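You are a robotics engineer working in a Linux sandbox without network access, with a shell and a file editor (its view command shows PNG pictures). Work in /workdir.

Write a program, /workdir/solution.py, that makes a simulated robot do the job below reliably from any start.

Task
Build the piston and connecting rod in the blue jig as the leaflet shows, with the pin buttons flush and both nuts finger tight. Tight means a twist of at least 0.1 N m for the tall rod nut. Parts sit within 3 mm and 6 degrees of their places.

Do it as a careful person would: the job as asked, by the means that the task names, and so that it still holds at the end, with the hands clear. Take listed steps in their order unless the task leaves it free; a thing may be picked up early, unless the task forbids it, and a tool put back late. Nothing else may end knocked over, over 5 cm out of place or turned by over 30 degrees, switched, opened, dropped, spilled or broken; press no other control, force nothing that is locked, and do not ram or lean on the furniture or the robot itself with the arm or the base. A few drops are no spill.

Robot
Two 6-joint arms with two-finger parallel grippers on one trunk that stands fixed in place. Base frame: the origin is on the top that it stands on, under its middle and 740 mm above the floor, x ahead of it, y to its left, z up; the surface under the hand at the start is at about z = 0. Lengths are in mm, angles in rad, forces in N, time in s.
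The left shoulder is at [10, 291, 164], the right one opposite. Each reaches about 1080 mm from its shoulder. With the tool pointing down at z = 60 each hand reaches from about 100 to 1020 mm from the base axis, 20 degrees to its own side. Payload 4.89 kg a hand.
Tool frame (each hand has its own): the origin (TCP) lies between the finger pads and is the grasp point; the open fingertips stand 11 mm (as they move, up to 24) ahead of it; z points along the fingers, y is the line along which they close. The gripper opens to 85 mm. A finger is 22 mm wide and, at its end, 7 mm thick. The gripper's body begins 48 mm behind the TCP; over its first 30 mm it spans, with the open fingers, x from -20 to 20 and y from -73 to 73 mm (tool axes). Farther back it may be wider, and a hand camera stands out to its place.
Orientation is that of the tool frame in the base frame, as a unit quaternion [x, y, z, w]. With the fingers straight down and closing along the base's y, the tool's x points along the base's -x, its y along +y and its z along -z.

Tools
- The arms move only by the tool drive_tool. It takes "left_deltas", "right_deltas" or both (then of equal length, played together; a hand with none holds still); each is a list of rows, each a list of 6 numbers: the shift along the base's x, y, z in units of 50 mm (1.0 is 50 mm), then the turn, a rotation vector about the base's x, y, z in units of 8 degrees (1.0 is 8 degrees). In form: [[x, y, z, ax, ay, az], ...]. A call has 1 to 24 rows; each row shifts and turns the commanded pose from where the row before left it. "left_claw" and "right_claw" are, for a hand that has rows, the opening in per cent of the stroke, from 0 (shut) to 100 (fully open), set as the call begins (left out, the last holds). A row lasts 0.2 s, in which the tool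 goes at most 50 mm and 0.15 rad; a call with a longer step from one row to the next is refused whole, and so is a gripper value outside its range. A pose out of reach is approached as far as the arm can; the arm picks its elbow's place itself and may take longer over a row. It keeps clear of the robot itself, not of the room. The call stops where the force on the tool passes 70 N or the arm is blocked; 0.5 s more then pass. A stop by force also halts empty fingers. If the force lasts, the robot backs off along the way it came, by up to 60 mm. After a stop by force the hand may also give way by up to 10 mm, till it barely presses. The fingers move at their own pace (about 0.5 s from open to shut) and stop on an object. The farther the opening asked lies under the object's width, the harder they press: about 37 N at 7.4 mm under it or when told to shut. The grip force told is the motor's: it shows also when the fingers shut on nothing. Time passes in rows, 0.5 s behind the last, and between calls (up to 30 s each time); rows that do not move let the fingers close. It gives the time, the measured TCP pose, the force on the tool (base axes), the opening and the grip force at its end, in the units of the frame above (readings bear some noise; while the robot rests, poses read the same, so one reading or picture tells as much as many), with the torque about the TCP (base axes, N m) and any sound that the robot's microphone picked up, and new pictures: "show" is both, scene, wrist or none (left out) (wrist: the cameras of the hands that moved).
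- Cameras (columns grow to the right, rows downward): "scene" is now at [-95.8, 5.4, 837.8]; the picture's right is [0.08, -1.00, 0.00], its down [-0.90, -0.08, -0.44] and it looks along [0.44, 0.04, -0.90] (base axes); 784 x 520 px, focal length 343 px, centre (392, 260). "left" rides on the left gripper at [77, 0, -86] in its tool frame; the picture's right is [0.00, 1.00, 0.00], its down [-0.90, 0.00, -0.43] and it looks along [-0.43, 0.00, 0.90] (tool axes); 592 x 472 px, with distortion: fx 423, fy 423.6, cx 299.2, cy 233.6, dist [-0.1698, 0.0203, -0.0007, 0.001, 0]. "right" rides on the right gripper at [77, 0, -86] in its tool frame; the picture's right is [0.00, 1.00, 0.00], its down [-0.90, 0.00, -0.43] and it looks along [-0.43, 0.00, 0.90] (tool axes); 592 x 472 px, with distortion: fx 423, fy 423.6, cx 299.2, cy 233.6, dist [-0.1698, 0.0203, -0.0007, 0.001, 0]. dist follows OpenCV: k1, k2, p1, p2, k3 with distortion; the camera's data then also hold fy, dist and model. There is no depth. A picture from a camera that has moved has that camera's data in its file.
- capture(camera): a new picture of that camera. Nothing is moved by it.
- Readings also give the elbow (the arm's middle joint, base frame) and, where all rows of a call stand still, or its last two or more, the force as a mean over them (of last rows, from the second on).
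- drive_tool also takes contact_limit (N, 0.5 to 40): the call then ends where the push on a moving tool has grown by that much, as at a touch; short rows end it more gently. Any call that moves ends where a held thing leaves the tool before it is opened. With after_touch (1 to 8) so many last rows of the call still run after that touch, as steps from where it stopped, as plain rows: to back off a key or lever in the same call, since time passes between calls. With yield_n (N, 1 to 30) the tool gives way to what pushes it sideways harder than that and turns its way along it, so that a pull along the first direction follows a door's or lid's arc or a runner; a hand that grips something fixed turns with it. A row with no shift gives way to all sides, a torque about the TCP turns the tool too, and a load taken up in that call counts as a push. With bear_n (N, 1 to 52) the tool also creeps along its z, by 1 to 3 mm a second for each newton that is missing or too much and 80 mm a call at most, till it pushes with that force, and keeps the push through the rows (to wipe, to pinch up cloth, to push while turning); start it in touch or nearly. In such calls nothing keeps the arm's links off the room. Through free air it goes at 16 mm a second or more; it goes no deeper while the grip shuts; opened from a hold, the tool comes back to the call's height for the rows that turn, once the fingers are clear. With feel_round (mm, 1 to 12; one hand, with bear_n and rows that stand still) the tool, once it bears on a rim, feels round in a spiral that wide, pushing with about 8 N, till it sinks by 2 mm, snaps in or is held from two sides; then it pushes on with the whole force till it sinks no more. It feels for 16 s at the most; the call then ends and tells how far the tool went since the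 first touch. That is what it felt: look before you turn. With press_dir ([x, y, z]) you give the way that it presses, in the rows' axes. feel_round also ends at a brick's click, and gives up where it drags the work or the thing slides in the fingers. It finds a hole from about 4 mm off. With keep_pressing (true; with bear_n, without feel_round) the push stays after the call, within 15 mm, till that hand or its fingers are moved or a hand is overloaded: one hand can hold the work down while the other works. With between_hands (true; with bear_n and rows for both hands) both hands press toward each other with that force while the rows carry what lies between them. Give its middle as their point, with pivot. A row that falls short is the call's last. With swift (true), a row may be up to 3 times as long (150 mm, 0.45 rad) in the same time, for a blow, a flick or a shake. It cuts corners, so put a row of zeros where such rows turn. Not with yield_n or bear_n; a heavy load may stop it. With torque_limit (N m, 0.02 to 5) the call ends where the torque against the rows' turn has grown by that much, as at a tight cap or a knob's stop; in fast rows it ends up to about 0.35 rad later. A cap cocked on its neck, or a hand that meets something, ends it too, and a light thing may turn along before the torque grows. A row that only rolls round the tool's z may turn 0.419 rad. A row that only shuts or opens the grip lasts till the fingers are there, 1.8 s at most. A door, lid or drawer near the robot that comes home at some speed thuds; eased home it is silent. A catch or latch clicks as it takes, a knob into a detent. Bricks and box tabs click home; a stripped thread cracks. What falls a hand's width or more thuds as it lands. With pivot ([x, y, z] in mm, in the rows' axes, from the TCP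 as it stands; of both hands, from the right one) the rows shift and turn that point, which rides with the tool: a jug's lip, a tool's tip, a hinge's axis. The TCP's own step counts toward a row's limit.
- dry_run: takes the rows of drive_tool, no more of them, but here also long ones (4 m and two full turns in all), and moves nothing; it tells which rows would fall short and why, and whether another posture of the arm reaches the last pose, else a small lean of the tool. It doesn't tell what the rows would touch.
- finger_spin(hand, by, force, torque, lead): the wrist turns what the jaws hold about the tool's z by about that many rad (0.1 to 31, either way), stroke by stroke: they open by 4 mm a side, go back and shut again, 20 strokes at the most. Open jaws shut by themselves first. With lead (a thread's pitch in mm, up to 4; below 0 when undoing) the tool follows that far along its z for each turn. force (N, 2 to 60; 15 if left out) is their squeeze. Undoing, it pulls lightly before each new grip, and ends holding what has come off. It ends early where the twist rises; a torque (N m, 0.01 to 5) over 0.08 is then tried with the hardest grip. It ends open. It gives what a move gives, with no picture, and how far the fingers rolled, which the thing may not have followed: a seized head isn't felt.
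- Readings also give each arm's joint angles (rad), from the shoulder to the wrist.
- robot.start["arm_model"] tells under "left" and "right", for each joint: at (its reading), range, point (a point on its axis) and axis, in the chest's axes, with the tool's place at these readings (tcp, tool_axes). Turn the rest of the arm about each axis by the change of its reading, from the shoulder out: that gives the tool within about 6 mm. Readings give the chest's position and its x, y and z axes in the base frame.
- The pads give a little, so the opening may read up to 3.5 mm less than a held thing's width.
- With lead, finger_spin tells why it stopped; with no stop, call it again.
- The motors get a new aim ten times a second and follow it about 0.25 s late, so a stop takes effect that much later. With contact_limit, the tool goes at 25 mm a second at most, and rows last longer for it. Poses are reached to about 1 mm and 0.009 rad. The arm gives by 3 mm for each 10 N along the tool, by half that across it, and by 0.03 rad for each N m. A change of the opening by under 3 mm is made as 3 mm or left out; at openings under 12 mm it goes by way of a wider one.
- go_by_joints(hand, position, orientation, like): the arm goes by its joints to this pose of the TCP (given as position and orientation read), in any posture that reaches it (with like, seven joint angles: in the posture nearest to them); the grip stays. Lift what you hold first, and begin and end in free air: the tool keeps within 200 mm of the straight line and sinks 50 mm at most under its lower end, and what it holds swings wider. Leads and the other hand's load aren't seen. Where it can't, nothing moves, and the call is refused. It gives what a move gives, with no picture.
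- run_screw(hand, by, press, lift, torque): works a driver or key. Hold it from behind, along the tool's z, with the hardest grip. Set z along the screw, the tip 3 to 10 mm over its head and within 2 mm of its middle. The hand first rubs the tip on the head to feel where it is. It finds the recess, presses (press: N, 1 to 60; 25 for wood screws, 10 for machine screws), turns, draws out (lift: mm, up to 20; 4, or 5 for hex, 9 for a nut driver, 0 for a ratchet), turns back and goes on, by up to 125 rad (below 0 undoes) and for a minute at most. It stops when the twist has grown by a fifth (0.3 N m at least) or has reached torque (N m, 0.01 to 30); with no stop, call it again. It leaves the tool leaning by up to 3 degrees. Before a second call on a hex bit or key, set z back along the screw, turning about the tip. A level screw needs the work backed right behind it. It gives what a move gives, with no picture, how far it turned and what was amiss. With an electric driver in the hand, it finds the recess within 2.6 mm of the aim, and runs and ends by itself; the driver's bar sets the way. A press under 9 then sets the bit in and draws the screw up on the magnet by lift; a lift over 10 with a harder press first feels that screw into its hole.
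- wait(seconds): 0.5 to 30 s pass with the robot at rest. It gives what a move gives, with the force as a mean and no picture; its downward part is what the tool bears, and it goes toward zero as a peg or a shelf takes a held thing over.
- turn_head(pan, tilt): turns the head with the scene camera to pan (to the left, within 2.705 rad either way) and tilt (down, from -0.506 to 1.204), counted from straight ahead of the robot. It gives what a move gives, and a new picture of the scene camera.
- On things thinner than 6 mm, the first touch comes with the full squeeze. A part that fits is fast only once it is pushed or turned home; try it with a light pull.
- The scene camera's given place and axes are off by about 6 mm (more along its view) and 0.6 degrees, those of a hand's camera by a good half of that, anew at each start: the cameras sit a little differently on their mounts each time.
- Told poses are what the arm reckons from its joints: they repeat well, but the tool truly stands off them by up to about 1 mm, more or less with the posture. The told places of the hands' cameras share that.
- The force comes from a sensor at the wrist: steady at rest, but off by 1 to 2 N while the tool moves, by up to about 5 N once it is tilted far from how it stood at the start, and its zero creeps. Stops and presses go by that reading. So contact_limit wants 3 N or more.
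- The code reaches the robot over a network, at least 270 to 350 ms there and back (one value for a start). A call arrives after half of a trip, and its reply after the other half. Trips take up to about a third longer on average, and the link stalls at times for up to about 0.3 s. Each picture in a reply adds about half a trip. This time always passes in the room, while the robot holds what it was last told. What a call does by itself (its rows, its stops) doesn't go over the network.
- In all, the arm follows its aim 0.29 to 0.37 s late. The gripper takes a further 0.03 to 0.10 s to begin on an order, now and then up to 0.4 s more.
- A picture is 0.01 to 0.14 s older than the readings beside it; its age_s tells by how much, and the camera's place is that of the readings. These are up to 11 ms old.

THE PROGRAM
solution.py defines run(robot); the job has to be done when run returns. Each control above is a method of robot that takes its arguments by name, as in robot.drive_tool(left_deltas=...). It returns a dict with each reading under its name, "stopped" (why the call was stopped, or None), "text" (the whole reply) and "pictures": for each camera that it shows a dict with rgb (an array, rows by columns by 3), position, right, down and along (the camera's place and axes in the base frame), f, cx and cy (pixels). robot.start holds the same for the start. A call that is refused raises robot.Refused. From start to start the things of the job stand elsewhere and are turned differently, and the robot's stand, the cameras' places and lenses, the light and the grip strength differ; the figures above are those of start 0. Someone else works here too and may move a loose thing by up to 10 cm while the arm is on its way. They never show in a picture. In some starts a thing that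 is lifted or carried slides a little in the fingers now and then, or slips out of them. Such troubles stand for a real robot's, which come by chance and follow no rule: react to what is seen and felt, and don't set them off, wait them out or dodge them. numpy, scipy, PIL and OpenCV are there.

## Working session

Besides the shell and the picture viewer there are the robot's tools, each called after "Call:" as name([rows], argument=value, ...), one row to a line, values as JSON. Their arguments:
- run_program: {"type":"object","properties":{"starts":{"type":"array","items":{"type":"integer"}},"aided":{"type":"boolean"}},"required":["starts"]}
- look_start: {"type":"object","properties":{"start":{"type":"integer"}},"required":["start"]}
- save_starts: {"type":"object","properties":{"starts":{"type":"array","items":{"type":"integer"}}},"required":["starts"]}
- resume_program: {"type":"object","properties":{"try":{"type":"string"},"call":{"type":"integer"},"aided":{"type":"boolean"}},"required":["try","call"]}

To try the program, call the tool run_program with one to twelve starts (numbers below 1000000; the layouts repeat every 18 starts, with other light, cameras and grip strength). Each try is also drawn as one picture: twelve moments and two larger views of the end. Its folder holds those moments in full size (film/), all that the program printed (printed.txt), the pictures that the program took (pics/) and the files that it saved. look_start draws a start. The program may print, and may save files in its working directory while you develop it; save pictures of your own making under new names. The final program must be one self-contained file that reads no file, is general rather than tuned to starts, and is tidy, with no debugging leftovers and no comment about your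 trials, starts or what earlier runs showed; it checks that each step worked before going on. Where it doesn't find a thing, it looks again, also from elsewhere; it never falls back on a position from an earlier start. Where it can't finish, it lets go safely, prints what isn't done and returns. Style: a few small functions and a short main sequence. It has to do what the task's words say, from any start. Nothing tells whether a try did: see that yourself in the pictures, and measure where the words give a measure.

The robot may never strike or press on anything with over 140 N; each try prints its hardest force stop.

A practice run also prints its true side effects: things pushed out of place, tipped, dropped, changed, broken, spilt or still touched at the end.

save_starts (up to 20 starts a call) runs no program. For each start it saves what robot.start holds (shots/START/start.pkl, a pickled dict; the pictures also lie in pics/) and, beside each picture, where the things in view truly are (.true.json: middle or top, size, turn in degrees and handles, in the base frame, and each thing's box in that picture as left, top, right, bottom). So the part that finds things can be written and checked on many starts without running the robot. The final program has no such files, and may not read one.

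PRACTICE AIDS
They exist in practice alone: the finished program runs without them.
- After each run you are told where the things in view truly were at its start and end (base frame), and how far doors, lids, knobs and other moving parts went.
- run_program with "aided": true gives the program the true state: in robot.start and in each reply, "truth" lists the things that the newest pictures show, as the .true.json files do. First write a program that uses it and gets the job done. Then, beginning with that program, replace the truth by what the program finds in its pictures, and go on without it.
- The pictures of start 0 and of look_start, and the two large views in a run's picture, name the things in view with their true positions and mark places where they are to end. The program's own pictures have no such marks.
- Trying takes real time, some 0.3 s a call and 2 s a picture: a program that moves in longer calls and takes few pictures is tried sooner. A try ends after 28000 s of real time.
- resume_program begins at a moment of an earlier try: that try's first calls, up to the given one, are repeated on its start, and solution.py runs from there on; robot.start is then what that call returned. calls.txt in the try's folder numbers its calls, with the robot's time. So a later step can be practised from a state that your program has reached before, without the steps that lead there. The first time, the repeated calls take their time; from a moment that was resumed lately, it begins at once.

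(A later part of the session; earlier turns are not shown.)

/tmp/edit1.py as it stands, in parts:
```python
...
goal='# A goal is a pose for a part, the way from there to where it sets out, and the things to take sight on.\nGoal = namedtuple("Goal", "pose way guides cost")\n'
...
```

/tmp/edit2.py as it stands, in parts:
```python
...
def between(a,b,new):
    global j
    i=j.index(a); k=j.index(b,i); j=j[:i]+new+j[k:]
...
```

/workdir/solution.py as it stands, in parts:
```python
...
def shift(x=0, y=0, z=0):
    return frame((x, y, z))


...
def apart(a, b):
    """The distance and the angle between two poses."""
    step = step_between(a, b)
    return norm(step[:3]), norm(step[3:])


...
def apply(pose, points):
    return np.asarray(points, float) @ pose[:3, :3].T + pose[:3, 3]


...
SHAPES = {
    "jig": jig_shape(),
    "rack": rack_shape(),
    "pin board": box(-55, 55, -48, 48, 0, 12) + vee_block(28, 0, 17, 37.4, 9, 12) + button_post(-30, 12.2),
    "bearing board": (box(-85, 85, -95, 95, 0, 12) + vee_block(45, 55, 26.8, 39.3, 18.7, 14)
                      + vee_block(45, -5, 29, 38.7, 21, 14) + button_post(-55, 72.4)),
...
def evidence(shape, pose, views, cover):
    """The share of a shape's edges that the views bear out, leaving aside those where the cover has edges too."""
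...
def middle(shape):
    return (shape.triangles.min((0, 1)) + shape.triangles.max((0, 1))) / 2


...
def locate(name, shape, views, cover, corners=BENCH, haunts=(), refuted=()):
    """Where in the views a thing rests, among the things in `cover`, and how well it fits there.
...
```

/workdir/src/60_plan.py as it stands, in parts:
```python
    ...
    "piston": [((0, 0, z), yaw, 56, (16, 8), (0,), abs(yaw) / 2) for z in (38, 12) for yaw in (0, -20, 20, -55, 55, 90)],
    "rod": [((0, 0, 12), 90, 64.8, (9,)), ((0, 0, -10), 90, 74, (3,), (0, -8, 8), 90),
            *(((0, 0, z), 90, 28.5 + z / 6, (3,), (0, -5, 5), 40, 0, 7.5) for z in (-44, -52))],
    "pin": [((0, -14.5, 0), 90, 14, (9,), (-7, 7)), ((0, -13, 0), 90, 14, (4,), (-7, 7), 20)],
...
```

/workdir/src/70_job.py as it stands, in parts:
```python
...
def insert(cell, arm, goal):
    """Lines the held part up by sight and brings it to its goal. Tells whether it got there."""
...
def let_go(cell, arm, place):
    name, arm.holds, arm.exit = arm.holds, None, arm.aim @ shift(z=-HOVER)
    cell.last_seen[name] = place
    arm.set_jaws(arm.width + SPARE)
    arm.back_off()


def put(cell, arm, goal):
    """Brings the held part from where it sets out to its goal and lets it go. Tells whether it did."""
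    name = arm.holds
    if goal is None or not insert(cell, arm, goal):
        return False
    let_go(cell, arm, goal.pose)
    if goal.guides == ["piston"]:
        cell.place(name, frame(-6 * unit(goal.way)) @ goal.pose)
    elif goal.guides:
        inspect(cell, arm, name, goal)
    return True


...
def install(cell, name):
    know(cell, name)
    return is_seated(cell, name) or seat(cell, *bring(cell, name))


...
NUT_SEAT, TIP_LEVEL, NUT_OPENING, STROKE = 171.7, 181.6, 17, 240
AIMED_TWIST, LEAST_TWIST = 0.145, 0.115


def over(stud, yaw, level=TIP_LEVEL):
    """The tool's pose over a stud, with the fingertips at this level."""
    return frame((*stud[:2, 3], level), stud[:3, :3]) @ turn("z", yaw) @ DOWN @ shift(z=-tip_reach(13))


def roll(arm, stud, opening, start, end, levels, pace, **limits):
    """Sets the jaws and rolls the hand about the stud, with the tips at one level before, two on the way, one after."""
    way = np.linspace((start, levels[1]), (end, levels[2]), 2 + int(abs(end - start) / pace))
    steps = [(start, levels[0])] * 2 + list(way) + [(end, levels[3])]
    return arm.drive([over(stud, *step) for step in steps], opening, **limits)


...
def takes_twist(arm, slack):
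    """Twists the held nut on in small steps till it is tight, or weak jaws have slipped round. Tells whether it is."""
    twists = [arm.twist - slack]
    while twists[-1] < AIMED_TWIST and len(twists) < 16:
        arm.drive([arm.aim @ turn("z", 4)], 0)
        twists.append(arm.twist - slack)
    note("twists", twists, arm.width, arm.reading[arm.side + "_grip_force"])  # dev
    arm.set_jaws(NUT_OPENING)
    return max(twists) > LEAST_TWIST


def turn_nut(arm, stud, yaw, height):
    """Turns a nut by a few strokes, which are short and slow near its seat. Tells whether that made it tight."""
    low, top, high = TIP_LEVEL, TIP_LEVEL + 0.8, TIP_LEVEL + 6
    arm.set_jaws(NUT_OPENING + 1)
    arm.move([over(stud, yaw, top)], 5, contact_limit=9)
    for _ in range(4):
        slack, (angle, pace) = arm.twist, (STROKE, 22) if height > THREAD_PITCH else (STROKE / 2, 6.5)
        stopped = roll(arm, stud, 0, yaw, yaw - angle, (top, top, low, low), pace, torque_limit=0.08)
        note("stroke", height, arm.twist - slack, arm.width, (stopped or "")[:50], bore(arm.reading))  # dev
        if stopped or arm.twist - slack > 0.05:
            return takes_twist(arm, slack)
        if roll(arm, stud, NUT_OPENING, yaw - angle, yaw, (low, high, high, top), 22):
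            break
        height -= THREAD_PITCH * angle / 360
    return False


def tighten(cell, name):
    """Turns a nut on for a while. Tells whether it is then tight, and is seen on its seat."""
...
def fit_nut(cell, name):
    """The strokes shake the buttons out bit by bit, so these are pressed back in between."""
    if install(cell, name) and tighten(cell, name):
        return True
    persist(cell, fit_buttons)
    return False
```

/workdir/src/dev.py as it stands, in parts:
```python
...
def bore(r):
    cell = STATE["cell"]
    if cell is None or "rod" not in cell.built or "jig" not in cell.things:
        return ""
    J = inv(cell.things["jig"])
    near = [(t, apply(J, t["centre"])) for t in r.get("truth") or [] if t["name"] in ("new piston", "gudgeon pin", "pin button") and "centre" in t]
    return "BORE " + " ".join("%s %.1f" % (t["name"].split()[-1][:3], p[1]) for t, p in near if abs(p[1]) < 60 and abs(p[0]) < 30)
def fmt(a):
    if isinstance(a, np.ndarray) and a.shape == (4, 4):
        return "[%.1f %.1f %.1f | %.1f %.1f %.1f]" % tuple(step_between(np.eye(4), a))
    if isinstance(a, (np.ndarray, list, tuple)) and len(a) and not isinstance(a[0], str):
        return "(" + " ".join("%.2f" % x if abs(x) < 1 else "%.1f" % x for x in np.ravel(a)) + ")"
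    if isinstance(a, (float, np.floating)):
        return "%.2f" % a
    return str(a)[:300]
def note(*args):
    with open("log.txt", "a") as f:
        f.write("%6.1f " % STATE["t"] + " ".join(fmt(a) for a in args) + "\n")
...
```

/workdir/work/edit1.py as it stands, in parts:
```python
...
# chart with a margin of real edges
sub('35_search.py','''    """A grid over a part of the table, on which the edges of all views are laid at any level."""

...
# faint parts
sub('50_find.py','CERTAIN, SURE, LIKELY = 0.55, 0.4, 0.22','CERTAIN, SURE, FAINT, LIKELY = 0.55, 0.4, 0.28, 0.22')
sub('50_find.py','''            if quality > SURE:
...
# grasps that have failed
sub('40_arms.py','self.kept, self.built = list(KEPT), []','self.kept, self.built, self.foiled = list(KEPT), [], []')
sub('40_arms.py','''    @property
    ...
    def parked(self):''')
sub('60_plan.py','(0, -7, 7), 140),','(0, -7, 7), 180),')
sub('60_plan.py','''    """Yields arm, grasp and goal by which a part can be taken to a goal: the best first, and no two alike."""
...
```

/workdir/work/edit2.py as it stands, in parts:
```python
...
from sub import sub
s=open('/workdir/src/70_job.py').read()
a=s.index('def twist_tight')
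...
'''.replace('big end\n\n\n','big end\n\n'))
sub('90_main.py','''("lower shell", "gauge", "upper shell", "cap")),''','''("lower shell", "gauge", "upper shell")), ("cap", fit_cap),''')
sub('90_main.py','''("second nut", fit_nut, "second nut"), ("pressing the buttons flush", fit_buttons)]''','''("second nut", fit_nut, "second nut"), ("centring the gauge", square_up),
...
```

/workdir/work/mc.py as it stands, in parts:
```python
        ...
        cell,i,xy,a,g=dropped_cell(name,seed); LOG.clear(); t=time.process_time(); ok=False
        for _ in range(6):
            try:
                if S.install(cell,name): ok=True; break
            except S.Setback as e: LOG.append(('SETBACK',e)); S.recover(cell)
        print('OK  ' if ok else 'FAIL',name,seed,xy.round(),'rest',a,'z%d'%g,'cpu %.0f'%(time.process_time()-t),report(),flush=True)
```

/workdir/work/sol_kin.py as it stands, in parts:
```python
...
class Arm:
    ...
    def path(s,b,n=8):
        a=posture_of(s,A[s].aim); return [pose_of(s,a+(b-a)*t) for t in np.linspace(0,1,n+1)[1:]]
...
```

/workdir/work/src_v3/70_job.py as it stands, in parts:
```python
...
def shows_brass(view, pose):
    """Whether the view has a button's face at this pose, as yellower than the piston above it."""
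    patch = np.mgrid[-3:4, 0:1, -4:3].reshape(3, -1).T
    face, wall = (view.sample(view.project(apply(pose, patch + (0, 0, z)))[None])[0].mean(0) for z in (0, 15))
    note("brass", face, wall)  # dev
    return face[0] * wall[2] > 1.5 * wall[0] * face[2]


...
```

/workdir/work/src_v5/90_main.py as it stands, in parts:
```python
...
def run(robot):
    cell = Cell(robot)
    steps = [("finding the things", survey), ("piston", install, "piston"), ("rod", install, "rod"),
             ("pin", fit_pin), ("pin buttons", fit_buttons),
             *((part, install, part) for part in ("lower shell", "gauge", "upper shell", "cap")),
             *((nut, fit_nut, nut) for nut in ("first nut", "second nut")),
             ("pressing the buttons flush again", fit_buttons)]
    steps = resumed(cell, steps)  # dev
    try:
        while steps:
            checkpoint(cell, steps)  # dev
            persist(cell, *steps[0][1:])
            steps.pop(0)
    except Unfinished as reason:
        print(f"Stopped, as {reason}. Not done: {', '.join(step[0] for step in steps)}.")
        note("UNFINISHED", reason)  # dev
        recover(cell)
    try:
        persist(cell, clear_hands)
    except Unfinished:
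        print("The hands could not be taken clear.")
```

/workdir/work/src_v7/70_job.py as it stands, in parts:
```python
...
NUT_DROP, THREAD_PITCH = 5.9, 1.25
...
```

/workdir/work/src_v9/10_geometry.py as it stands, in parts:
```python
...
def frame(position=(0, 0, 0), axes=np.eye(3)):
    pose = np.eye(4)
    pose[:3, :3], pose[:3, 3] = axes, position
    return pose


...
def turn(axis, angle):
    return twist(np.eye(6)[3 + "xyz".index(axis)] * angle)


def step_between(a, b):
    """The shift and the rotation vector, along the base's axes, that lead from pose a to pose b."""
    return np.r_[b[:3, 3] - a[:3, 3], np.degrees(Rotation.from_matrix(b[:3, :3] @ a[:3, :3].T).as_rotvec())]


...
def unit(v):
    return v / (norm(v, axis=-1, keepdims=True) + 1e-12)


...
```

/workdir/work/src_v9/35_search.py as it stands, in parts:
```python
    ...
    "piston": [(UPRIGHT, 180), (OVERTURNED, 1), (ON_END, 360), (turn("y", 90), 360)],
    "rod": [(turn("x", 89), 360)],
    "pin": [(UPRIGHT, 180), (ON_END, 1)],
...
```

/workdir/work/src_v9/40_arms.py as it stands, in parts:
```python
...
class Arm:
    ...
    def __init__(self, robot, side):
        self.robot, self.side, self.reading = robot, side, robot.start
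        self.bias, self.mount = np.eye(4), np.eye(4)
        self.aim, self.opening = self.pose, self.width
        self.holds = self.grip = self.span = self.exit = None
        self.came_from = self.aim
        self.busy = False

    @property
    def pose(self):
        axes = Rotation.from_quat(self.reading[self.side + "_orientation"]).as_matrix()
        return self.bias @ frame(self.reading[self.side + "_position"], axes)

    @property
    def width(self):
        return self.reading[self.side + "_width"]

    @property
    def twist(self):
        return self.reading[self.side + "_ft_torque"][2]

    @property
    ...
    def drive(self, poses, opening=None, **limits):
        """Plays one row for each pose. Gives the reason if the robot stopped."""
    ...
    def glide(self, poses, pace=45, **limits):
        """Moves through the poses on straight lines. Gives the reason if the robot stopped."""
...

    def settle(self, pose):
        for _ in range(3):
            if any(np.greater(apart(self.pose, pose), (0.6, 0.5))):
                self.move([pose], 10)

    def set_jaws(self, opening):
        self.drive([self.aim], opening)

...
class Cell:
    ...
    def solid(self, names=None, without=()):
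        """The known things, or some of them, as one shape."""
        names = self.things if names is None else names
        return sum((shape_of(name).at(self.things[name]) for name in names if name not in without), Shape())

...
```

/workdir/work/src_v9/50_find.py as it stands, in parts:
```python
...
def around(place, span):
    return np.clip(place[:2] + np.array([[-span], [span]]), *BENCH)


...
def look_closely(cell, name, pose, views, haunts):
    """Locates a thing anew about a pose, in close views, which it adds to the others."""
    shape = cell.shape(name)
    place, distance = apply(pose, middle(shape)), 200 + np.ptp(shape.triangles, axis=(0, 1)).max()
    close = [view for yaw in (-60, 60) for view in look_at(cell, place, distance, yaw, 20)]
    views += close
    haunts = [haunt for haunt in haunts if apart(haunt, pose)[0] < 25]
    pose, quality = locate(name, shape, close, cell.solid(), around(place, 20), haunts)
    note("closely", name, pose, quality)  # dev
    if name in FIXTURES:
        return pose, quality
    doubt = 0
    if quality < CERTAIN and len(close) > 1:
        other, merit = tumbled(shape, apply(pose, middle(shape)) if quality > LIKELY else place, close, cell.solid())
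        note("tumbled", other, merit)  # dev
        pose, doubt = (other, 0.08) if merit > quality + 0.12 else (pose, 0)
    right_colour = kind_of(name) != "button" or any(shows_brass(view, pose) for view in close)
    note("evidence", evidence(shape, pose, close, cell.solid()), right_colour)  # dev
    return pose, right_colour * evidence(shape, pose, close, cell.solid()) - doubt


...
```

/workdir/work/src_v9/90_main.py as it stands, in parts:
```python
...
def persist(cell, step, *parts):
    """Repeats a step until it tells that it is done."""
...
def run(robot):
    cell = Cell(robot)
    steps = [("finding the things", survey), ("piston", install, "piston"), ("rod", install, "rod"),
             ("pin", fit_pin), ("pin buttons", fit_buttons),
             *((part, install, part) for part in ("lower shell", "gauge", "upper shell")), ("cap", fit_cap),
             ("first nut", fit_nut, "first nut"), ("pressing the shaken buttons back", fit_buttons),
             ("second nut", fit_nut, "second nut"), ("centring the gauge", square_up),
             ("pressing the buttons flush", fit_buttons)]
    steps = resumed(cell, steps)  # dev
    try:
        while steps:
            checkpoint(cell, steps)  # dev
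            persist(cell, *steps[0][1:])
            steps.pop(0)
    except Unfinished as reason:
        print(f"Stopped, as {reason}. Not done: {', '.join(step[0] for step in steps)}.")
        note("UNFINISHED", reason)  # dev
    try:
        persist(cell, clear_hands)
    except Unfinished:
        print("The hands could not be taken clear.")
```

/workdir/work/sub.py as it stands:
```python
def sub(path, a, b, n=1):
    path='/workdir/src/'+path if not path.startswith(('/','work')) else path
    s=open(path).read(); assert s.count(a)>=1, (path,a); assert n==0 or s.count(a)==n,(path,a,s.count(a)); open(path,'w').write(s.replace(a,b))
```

```bash
cd /workdir; cp -r src work/src_v10
python3 - <<'E'
import sys; sys.path.insert(0,'work')
from sub import sub
sub('35_search.py','''    "rod": [(turn("x", 89), 360)],''','''    "rod": [(turn("x", 89), 360), (turn("y", 71), 360)],''')
sub('60_plan.py','''(0, -8, 8), 90),
            *(((0, 0, z), 90, 28.5''','''(0, -8, 8), 90), ((0, 0, -21.5), 0, 20, (5,), (0,), 120),
            *(((0, 0, z), 90, 28.5''')
sub('40_arms.py','''    @property
    def twist(self):''','''    @property
    def force(self):
        return np.array(self.reading[self.side + "_force"])

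    @property
    def twist(self):''')
sub('70_job.py','''    name = arm.holds
    if goal is None or not insert(cell, arm, goal):
        return False
    let_go(cell, arm, goal.pose)
''','''    name, slack = arm.holds, arm.force
    if goal is None or not insert(cell, arm, goal):
        return False
    push = (arm.force - slack) @ unit(goal.way)
    if goal.guides == ["piston"] and push > 2:  # A button that is let go under load is flung out.
        arm.glide([frame(min(0.35 * push, 2) * unit(goal.way)) @ arm.pose])
        note("unload", push, (arm.force - slack) @ unit(goal.way), bore(arm.reading))  # dev
    let_go(cell, arm, goal.pose)
''')
sub('70_job.py','''    """Twists the held nut on in small steps till it is tight, or weak jaws have slipped round. Tells whether it is."""
    twists = [arm.twist - slack]
    while twists[-1] < AIMED_TWIST and len(twists) < 16:
        arm.drive([arm.aim @ turn("z", 4)], 0)
        twists.append(arm.twist - slack)
    note("twists", twists, arm.width, arm.reading[arm.side + "_grip_force"])  # dev
    arm.set_jaws(NUT_OPENING)
    return max(twists) > LEAST_TWIST
''','''    """Twists the held nut on in small steps till it is tight, runs free or weak jaws have slipped round.

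    Tells whether it is tight."""
    twists = [arm.twist - slack]
    while twists[-1] < AIMED_TWIST and len(twists) < (16 if max(np.abs(twists[-4:])) > 0.045 else 4):
        arm.drive([arm.aim @ turn("z", 4)], 0)
        twists.append(arm.twist - slack)
    note("twists", twists, arm.width, arm.reading[arm.side + "_grip_force"])  # dev
    return max(twists) > LEAST_TWIST
''')
sub('70_job.py','''    for _ in range(4):
        slack, (angle, pace) = arm.twist, (STROKE, 22) if height > THREAD_PITCH else (STROKE / 2, 6.5)
        stopped = roll(arm, stud, 0, yaw, yaw - angle, (top, top, low, low), pace, torque_limit=0.08)
        note("stroke", height, arm.twist - slack, arm.width, (stopped or "")[:50], bore(arm.reading))  # dev
        if stopped or arm.twist - slack > 0.05:
            return takes_twist(arm, slack)
        if roll(arm, stud, NUT_OPENING, yaw - angle, yaw, (low, high, high, top), 22):
            break
        height -= THREAD_PITCH * angle / 360
    return False
''','''    for _ in range(6):
        slack, (angle, pace, limit) = arm.twist, (STROKE, 22, 0.12) if height > THREAD_PITCH else (STROKE / 2, 6.5, 0.08)
        stopped = roll(arm, stud, 0, yaw, yaw - angle, (top, top, low, low), pace, torque_limit=limit)
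        note("stroke", height, arm.twist - slack, arm.width, (stopped or "")[:50], bore(arm.reading))  # dev
        if (stopped or arm.twist - slack > 0.05) and takes_twist(arm, slack):
            arm.set_jaws(NUT_OPENING)
            return True
        angle = (step_between(over(stud, yaw - 150), arm.aim)[5] * -1 + 150)
        if roll(arm, stud, NUT_OPENING, yaw - angle, yaw, (low, high, high, top), 22):
            break
        height -= THREAD_PITCH * angle / 360
    return False
''')
E
sed -n 1,110p src/10_geometry.py
```

```text
"""Builds the piston and connecting rod in the blue jig, in the leaflet's order.

Lengths are in mm and angles in degrees; a pose is a 4 x 4 matrix. In the frames of the jig and of
the parts, x runs from tower to tower, y along the white line and z up.
"""
import heapq
from collections import namedtuple
from contextlib import suppress
from functools import cache, cached_property
from itertools import chain, islice, product

import cv2
import numpy as np
from numpy.linalg import inv, norm
from scipy.spatial import Delaunay, KDTree
from scipy.spatial.distance import cdist
from scipy.spatial.transform import Rotation


class Setback(Exception):
    """Something went wrong that another attempt may put right."""


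class Unfinished(Exception):
    """The job cannot go on."""


# ---------------------------------------------------------------- poses

def frame(position=(0, 0, 0), axes=np.eye(3)):
    pose = np.eye(4)
    pose[:3, :3], pose[:3, 3] = axes, position
    return pose


def shift(x=0, y=0, z=0):
    return frame((x, y, z))


def twist(v):
    """The pose for a shift v[:3] and a rotation vector v[3:]."""
    return frame(v[:3], cv2.Rodrigues(np.radians(np.asarray(v[3:], float)))[0])


def turn(axis, angle):
    return twist(np.eye(6)[3 + "xyz".index(axis)] * angle)


def step_between(a, b):
    """The shift and the rotation vector, along the base's axes, that lead from pose a to pose b."""
    return np.r_[b[:3, 3] - a[:3, 3], np.degrees(Rotation.from_matrix(b[:3, :3] @ a[:3, :3].T).as_rotvec())]


def stepped(pose, step):
    return frame(pose[:3, 3] + step[:3], twist(step)[:3, :3] @ pose[:3, :3])


def apart(a, b):
    """The distance and the angle between two poses."""
    step = step_between(a, b)
    return norm(step[:3]), norm(step[3:])


def line(a, b, pace=45):
    """The poses on the straight way from a to b, each a row of the drive tool from the last."""
    step = step_between(a, b)
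    count = int(max(1, np.ceil(norm(step[:3]) / pace), np.ceil(norm(step[3:]) / 8.2)))
    return [stepped(a, step * k / count) for k in range(1, count + 1)]


def raised(pose, height):
    return shift(z=max(height - pose[2, 3], 0)) @ pose


def apply(pose, points):
    return np.asarray(points, float) @ pose[:3, :3].T + pose[:3, 3]


def unit(v):
    return v / (norm(v, axis=-1, keepdims=True) + 1e-12)


def heading(v):
    return np.degrees(np.arctan2(v[1], v[0]))


def wrap(angle, period=360):
    return (angle + period / 2) % period - period / 2


# ---------------------------------------------------------------- shapes

class Shape:
    """A solid, as edges (two ends, the normals of the two faces) and as triangles that hide things."""

    def __init__(self, edges=(), sharp=(), triangles=()):
        self.edges = np.asarray(edges, float).reshape(-1, 4, 3)
        self.sharp = np.asarray(sharp, bool)
        self.triangles = np.asarray(triangles, float).reshape(-1, 3, 3)

    def __add__(self, other):
        return Shape(np.r_[self.edges, other.edges], np.r_[self.sharp, other.sharp],
                     np.r_[self.triangles, other.triangles])

    def at(self, pose):
        edges = self.edges @ pose[:3, :3].T
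        edges[:, :2] += pose[:3, 3]
        return Shape(edges, self.sharp, apply(pose, self.triangles))

    def twice(self):
```

```bash
cd /workdir; awk '$1>1510 && $1<1553' runs/035_start98/moves.txt | cut -c1-250; grep -h "miss" runs/035_*/moves.txt | grep torque_limit | grep -v "torque grew" | grep stopped | head -5 | cut -c1-250
```

```text
1510.5 left n24 [251.8 29.7 246.0 | 127.4 -127.0 0.0] miss (0.57 0.09 -0.50 -0.08 0.08 0.18) F (-0.10 0.50 -0.20) w 23.8   BORE pis -0.4 pin -0.4 but -18.4 but 18.6
1511.8 left n2 [251.9 29.8 246.2 | 127.3 -127.1 0.0] miss (0.67 0.19 -0.30 -0.08 0.08 0.10) F (-0.30 0.40 -0.10) w 23.8   BORE pis -0.4 pin -0.4 but -18.4 but 18.6
1514.3 left n1 [251.9 29.8 246.2 | 127.3 -127.1 0.0] miss (0.52 -0.01 -0.30 -0.08 0.08 0.05) F (-0.30 0.30 0.00) w 23.8   BORE pis -0.4 pin -0.4 but 18.6
1515.4 left n1 [250.8 29.7 247.3 | 127.3 -127.1 0.0] miss (-0.58 -0.11 0.80 -0.08 0.08 0.05) F (-0.20 0.30 -0.20) w 23.8   BORE pis -0.4 pin -0.4 but 18.6
1516.5 left n1 [251.1 30.0 246.3 | 127.3 -127.1 0.0] miss (-0.28 0.19 -0.20 -0.08 0.08 0.05) F (0.20 0.70 0.40) w 23.8   BORE pis -0.4 pin -0.4 but 18.6
1517.6 left n1 [251.1 29.9 246.2 | -127.2 127.0 0.5] miss (-0.14 -0.00 -0.20 0.44 0.04 0.03) F (0.00 0.50 1.4) w 17.5   BORE pis -0.4 pin -0.4 but 18.6
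1520.0 left n8 [250.9 29.6 206.8 | -126.8 127.6 -0.5] miss (-0.48 -0.21 -0.10 -0.16 -0.33 -0.35) F (-0.50 0.20 1.2) w 17.5 {'contact_limit': 9}  BORE pis -0.4 pin -0.4 but 18.6
1525.7 left n23 [250.6 30.1 206.6 | -46.7 -173.4 -0.0] miss (-0.78 0.29 0.50 0.12 0.44 -0.19) F (-2.9 0.60 0.20) w 12.9 {'torque_limit': 0.08}  BORE pis -0.4 pin -0.4 but 18.6
1528.8 left n10 [251.5 29.9 207.8 | -127.0 127.4 -0.2] miss (0.12 0.09 0.90 -0.00 -0.16 -0.19) F (0.30 0.50 0.20) w 17.2   BORE pis -0.4 pin -0.4 but 18.6
1534.3 left n23 [251.3 29.8 207.7 | 47.2 173.7 -0.2] miss (-0.08 -0.01 1.6 -0.11 0.03 -0.41) F (0.20 -0.10 1.2) w 14.9 {'torque_limit': 0.08}  BORE pis -0.4 pin -0.4 but 18.6
1537.2 left n10 [251.4 29.8 207.8 | -126.8 127.6 0.2] miss (0.02 -0.01 0.90 0.16 -0.00 -0.35) F (-0.60 0.50 0.40) w 16.5   BORE pis -0.4 pin -0.4 but 18.6
1542.7 left n23 [251.1 29.9 207.7 | -46.9 -173.5 -0.0] miss (-0.28 0.09 1.6 0.06 0.22 -0.30) F (0.40 -0.10 1.1) w 14.9 {'torque_limit': 0.08}  BORE pis -0.4 pin -0.4 but 18.6
1545.5 left n10 [251.0 29.9 209.2 | 127.3 -127.3 0.0] miss (-0.38 0.09 2.3 -0.00 -0.00 -0.03) F (-0.40 -0.10 1.0) w 16.8   BORE pis -0.4 pin -0.4 but 18.6
1550.5 left n23 [251.3 29.2 210.9 | 48.6 -173.2 0.4] miss (-0.08 -0.61 4.8 -0.20 0.18 61.3) F (0.30 0.00 1.5) w 0.0 {'torque_limit': 0.08} stopped in row 13 (left hand): the held thing left the tool; BORE pis -0.4 pin -0.4 but 18.6
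1551.6 left n1 [251.3 29.2 210.9 | 42.6 -174.8 0.4] miss (0.00 0.00 0.00 0.00 0.01 0.08) F (0.10 0.80 2.0) w 0.0  stopped in row 1 (left hand): the held thing left the tool;  BORE pis -0.4 pin -0.4 but 18.6
1552.7 left n1 [251.3 29.2 210.9 | 36.5 -176.1 0.4] miss (0.00 0.00 0.00 0.00 0.01 0.02) F (-0.50 -0.10 0.60) w 0.0   BORE pis -0.4 pin -0.4 but 18.6
1550.5 left n23 [251.3 29.2 210.9 | 48.6 -173.2 0.4] miss (-0.08 -0.61 4.8 -0.20 0.18 61.3) F (0.30 0.00 1.5) w 0.0 {'torque_limit': 0.08} stopped in row 13 (left hand): the held thing left the tool; BORE pis -0.4 pin -0.4 but 18.6
```

```bash
cd /workdir; python3 - <<'E'
import sys; sys.path.insert(0,'work')
from sub import sub
sub('40_arms.py','''    def settle(self, pose):
        for _ in range(3):
            if any(np.greater(apart(self.pose, pose), (0.6, 0.5))):''','''    def settle(self, pose, near=(0.6, 0.5)):
        for _ in range(3):
            if any(np.greater(apart(self.pose, pose), near)):''')
sub('70_job.py','''    for _ in range(6):
        slack, (angle, pace, limit) = arm.twist, (STROKE, 22, 0.12) if height > THREAD_PITCH else (STROKE / 2, 6.5, 0.08)
''','''    for _ in range(6):
        arm.settle(over(stud, yaw, top), (1.2, 2))
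        slack, (angle, pace, limit) = arm.twist, LONG_STROKE if height > THREAD_PITCH else SHORT_STROKE
''')
sub('70_job.py','''        angle = (step_between(over(stud, yaw - 150), arm.aim)[5] * -1 + 150)
        if roll(arm, stud, NUT_OPENING, yaw - angle, yaw, (low, high, high, top), 22):
            break
''','''        angle = 150 - step_between(over(stud, yaw - 150), arm.aim)[5]
        if arm.width < 10 or roll(arm, stud, NUT_OPENING, yaw - angle, yaw, (low, high, high, top), 22):
            break
''')
sub('70_job.py','''AIMED_TWIST, LEAST_TWIST = 0.145, 0.115
''','''AIMED_TWIST, LEAST_TWIST = 0.145, 0.115
# A stroke's angle, its angle for each row and the rise in twist that ends it.
LONG_STROKE, SHORT_STROKE = (STROKE, 22, 0.12), (STROKE / 2, 6.5, 0.08)
''')
sub('70_job.py','''    """The strokes shake the buttons out bit by bit, so these are pressed back in between."""
    if install(cell, name) and tighten(cell, name):
        return True
    persist(cell, fit_buttons)
    return False''','''    """The strokes shake the buttons out bit by bit, so these are pressed back before each spell of turning."""
    if not install(cell, name):
        return False
    persist(cell, fit_buttons)
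    return tighten(cell, name)''')
sub('90_main.py','''             ("first nut", fit_nut, "first nut"), ("pressing the shaken buttons back", fit_buttons),
             ("second nut", fit_nut, "second nut"), ("centring the gauge", square_up),
             ("pressing the buttons flush", fit_buttons)]''','''             *((nut, fit_nut, nut) for nut in ("first nut", "second nut")),
             ("centring the gauge", square_up), ("pressing the buttons flush", fit_buttons)]''')
sub('50_find.py','''any(shows_brass(view, pose) for view in close)''','''any(shows_brass(view, pose @ shift(y=y)) for view in close for y in (0, 5))''')
E
sed -i 's/^BY_LAYOUT = .*/BY_LAYOUT = {}/' src/dev.py; src/build.sh dev; cat > work/t_rod.py <<'E'
import sys,numpy as np,time
sys.path.insert(0,'/workdir'); sys.path.insert(0,'/workdir/work')
import solution as S, dv
S.note=lambda *a: None
for run,ns in (('035_start90',[21]),('035_start90',[24,25]),('035_start100',[21]),('035_start100',[22,23])):
    vs=[dv.get(run,n) for n in ns]; d=vs[0][1]; t=time.process_time()
    tr=[x for x in d['truth'] if x['name']=='connecting rod'][0]
    pose,q=S.locate('rod',S.SHAPES['rod'],[v for v,_ in vs],dv.solid(d),S.around(np.array(tr['centre'])+(30,-20,0),140))
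    print(run,ns,S.fmt(pose),'%.2f'%q,S.apply(pose,S.middle(S.SHAPES['rod'])).round(1),tr['centre'],'ev %.2f'%S.evidence(S.SHAPES['rod'],pose,[v for v,_ in vs],dv.solid(d)),'%.1fs'%(time.process_time()-t))
out=[]
S.note=lambda *a: out.append(round(float(a[1]),2))
for ns,p in (((59,60),(185.3,-113.0,18.1,-13.0,11.3,-74.3)),((69,70),(185.8,-117.6,19.4,-12.4,12.2,-81.4)),((63,64),(168.1,-17.0,11.0,69.3,-69.2,-69.2))):
    for n in ns:
        v,d=dv.get('035_start102',n); out.clear()
        for y in (0,3,5,8,12): S.shows_brass(v,S.twist(np.array(p))@S.shift(y=y))
        print(n,out)
E
OMP_NUM_THREADS=1 OPENBLAS_NUM_THREADS=1 python3 work/t_rod.py; sed -n 80,120p work/mc.py
```

```text
2305 solution.py
035_start90 [21] [404.6 105.5 41.4 | -6.3 70.8 8.9] 0.71 [373.4  99.9  30.5] [373.0, 99.0, 30.0] ev 0.83 1.8s
035_start90 [24, 25] [404.5 105.5 41.4 | -6.3 70.8 8.8] 0.57 [373.4  99.9  30.5] [373.0, 99.0, 30.0] ev 0.67 3.2s
035_start100 [21] [386.3 44.1 41.4 | 5.3 70.9 -7.4] 0.62 [355.   48.8  30.5] [353.0, 48.0, 30.0] ev 0.70 1.6s
035_start100 [22, 23] [386.1 43.1 41.4 | 5.3 70.9 -7.4] 0.49 [354.8  47.8  30.5] [353.0, 48.0, 30.0] ev 0.56 3.5s
59 [1.23, 1.68, 1.73, 1.75, 1.8]
60 [2.07, 2.21, 1.86, 1.78, 1.77]
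69 [1.18, 1.73, 1.8, 1.84, 1.68]
70 [1.24, 1.59, 1.67, 1.66, 1.75]
63 [0.93, 0.93, 0.93, 0.94, 0.94]
64 [0.99, 0.99, 0.99, 0.99, 0.99]
        cell=S.Cell(Fake()); things=things_of(i); LOG.clear(); ORIG.update(things); t=time.process_time()
        for n,p in things.items(): cell.place(n,p)
        for n in S.SEATS:
            if n=='first nut': break
            cell.forget(n); cell.place(n,S.goal_of(cell,n).pose@S.shift(y={'pin':21,'button':6}.get(S.kind_of(n),0))); cell.built.append(n)
        try:
            for st in ((S.fit_nut,'first nut'),(S.fit_buttons,),(S.fit_nut,'second nut'),(S.square_up,),(S.fit_buttons,)): S.persist(cell,*st)
        except S.Unfinished as e: print('UNFINISHED',e)
        print(i,'cpu %.0f'%(time.process_time()-t),report(),flush=True)
  elif sys.argv[1]=='whole':
    for i in map(int,sys.argv[2:]):
        robot=Fake(); things=things_of(i); LOG.clear(); ORIG.update(things)
        def survey(cell):
            for n,p in things.items(): cell.place(n,p)
            return True
        S.survey=survey; t=time.process_time(); S.run(robot)
        print(i,'cpu %.0f sim %.0f'%(time.process_time()-t,robot.t),report(['rod','first button','second button','cap','first nut','second nut']),flush=True)
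  else:
    for seed in map(int,sys.argv[2:]):
      for name in sys.argv[1].replace('_',' ').split(','):
        cell,i,xy,a,g=dropped_cell(name,seed); LOG.clear(); t=time.process_time(); ok=False
        for _ in range(6):
            try:
                if S.install(cell,name): ok=True; break
            except S.Setback as e: LOG.append(('SETBACK',e)); S.recover(cell)
        print('OK  ' if ok else 'FAIL',name,seed,xy.round(),'rest',a,'z%d'%g,'cpu %.0f'%(time.process_time()-t),report(),flush=True)
```

```bash
cd /workdir; export OMP_NUM_THREADS=1 OPENBLAS_NUM_THREADS=1; (timeout 240 python3 work/mc.py part rod 0 1 2 3 4 5 6 > work/o1.txt 2>&1 &) ; timeout 240 python3 work/mc.py rod 0 1 2 3 4 5 6 7 8 9 10 11 2>&1 | cut -c1-220; cat work/o1.txt | tail -3; cat src/build.sh; src/build.sh final; awk 'length>120 {print FILENAME": "FNR": "length}' solution.py | wc -l;  awk 'length>120' solution.py
```

```text
OK   rod 0 [347.  69.] rest 1 z0 cpu 1 rod:l c120 t41/30
OK   rod 1 [  93. -122.] rest 0 z0 cpu 7 rod:r c0 t1/1 rod:r c45 t36/52
OK   rod 2 [127. -18.] rest 1 z0 cpu 4 rod:r c120 t26/45 rod:r c0 t0/0
OK   rod 3 [260. 166.] rest 1 z0 cpu 3 rod:l c120 t4/4 rod:l c120 t56/15
OK   rod 4 [258.  62.] rest 1 z0 cpu 131 rod:r c120 t26/45 rod:r c0 t0/0
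OK   rod 5 [140. 230.] rest 1 z0 cpu 4 rod:l c120 t26/45 rod:l c0 t0/0
OK   rod 6 [306. 196.] rest 0 z0 cpu 7 rod:l c40 t6/6 rod:l c45 t36/53
OK   rod 7 [286. 189.] rest 0 z0 cpu 2 rod:l c45 t37/52
OK   rod 8 [108. 149.] rest 1 z0 cpu 4 rod:l c120 t4/4 rod:r c120 t56/15
OK   rod 9 [291.  21.] rest 1 z0 cpu 5 rod:r c130 t34/34 rod:l c120 t56/15
OK   rod 10 [283. 103.] rest 0 z9 cpu 6 rod:l c0 t1/1 rod:l c45 t36/52
OK   rod 11 [ 290. -119.] rest 1 z0 cpu 1 rod:r c120 t56/15
    for seed in map(int,sys.argv[2:]):
                ~~~^^^^^^^^^^^^^^^^^^
ValueError: invalid literal for int() with base 10: 'rod'
#!/bin/sh
# usage: build.sh dev [state.pkl to resume from] | final
cd /workdir/src
if [ "$1" = final ]; then cat [1-9]*.py | grep -v '# dev$' > ../solution.py
else cat [1-9]*.py dev.py > ../solution.py
  [ -n "$2" ] && python3 -c "print('RESUME =', repr(open('/workdir/$2','rb').read()))" >> ../solution.py
fi
cd ..; python3 -c "import solution" && wc -l solution.py
2160 solution.py
21
    return min(met[met < swing].max(initial=-185) + 20, swing - 1), max(met[met >= swing].min(initial=185) - 20, swing + 1)
        return 0 if sunk or any(norm(place - other) < 10 for other in refuted) else quality - handicap, pose, handicap, free
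        found = [fit(shape, slid(shape, pose, views, cover, LEVEL, 8), views, (5, 5, 5, 30, 30, 30), cover, reaches, pivot)
            rows.append((np.c_[-slopes, edge_equations(view, *edges, jig, reach)[0][:, [0, 1, 2, 5]]], offsets, weights))
    yield [np.array([x, y, 0.0]) for x, y in ((560, -330), (250, -220), (-120, -150), (-120, 150), (250, 220), (560, 330))], BENCH
    right_colour = kind_of(name) != "button" or any(shows_brass(view, pose @ shift(y=y)) for view in close for y in (0, 5))
            yield Grasp(pose, width, min(width + spare, WIDE_OPEN), cost + extra + abs(offset) + 3 * (depths[0] - depth))
    "piston": [((0, 0, z), yaw, 56, (16, 8), (0,), abs(yaw) / 2) for z in (38, 12) for yaw in (0, -20, 20, -55, 55, 90)],
    "rod": [((0, 0, 12), 90, 64.8, (9,)), ((0, 0, -10), 90, 74, (3,), (0, -8, 8), 90), ((0, 0, -21.5), 0, 20, (5,), (0,), 120),
            cost += sum(100 / (1 + norm((abs(inv(old) @ tool) - np.eye(4)) * (3, 3, 3, 0.15)) ** 2) for old in cell.foiled)
    taking = [(tilt + grasp.cost, grasp) for tilt, grasp in zip(tilts([part], grasps, MOST_TILT)[0], grasps) if tilt < np.inf]
    costs = 2000 / np.clip(free, 0.1, 70) + 0.1 * norm(spots - (330, 0), axis=1) + cell.chance.uniform(0, 15, len(spots))
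    grasps, goals, room = grasps_of(kind_of(name)), variants(name, [goal_of(cell, name)]), cell.room(arm, without=[name])
    return [sorted(((costs[index], arm, grasps[index]) for arm, costs in zip(cell.arms, row + np.minimum(seating, again))
        gaps = [room.fine.query(points[points[:, 2] > floor + 3] + far * way)[0].min() for far in np.linspace(0, length, 9)]
        behind = frame((*(centre - way * (3 + ((centre - points) @ way).max()))[:2], floor + 2.5)) @ turn("z", angle - 90)
                yield from ((cost + tilt, Hook(pose, 14, 7, length * way - UP)) for pose in finger(corner, 10, 14, side))
        arm.glide([about @ shift(0, (drawn - 18) * k / 12, -0.5 * (not wiggle)) @ turn("z", wiggle * np.sin(k * np.pi / 3))
        if max(apart(arm.aim, frame(goal.way) @ end)) < 8 or travel(cell, arm, frame(goal.way) @ end, then=retreat(end)):
        cost, way = rooms[arm][0].crowding(retreat(hook.pose), hook.opening), line(hook.pose, frame(hook.slide) @ hook.pose, 10)
    options = ((cost + cell.chance.uniform(0, 15), arm, hook) for arm in rooms for cost, hook in hooks(rooms[arm][1], name, was))
```

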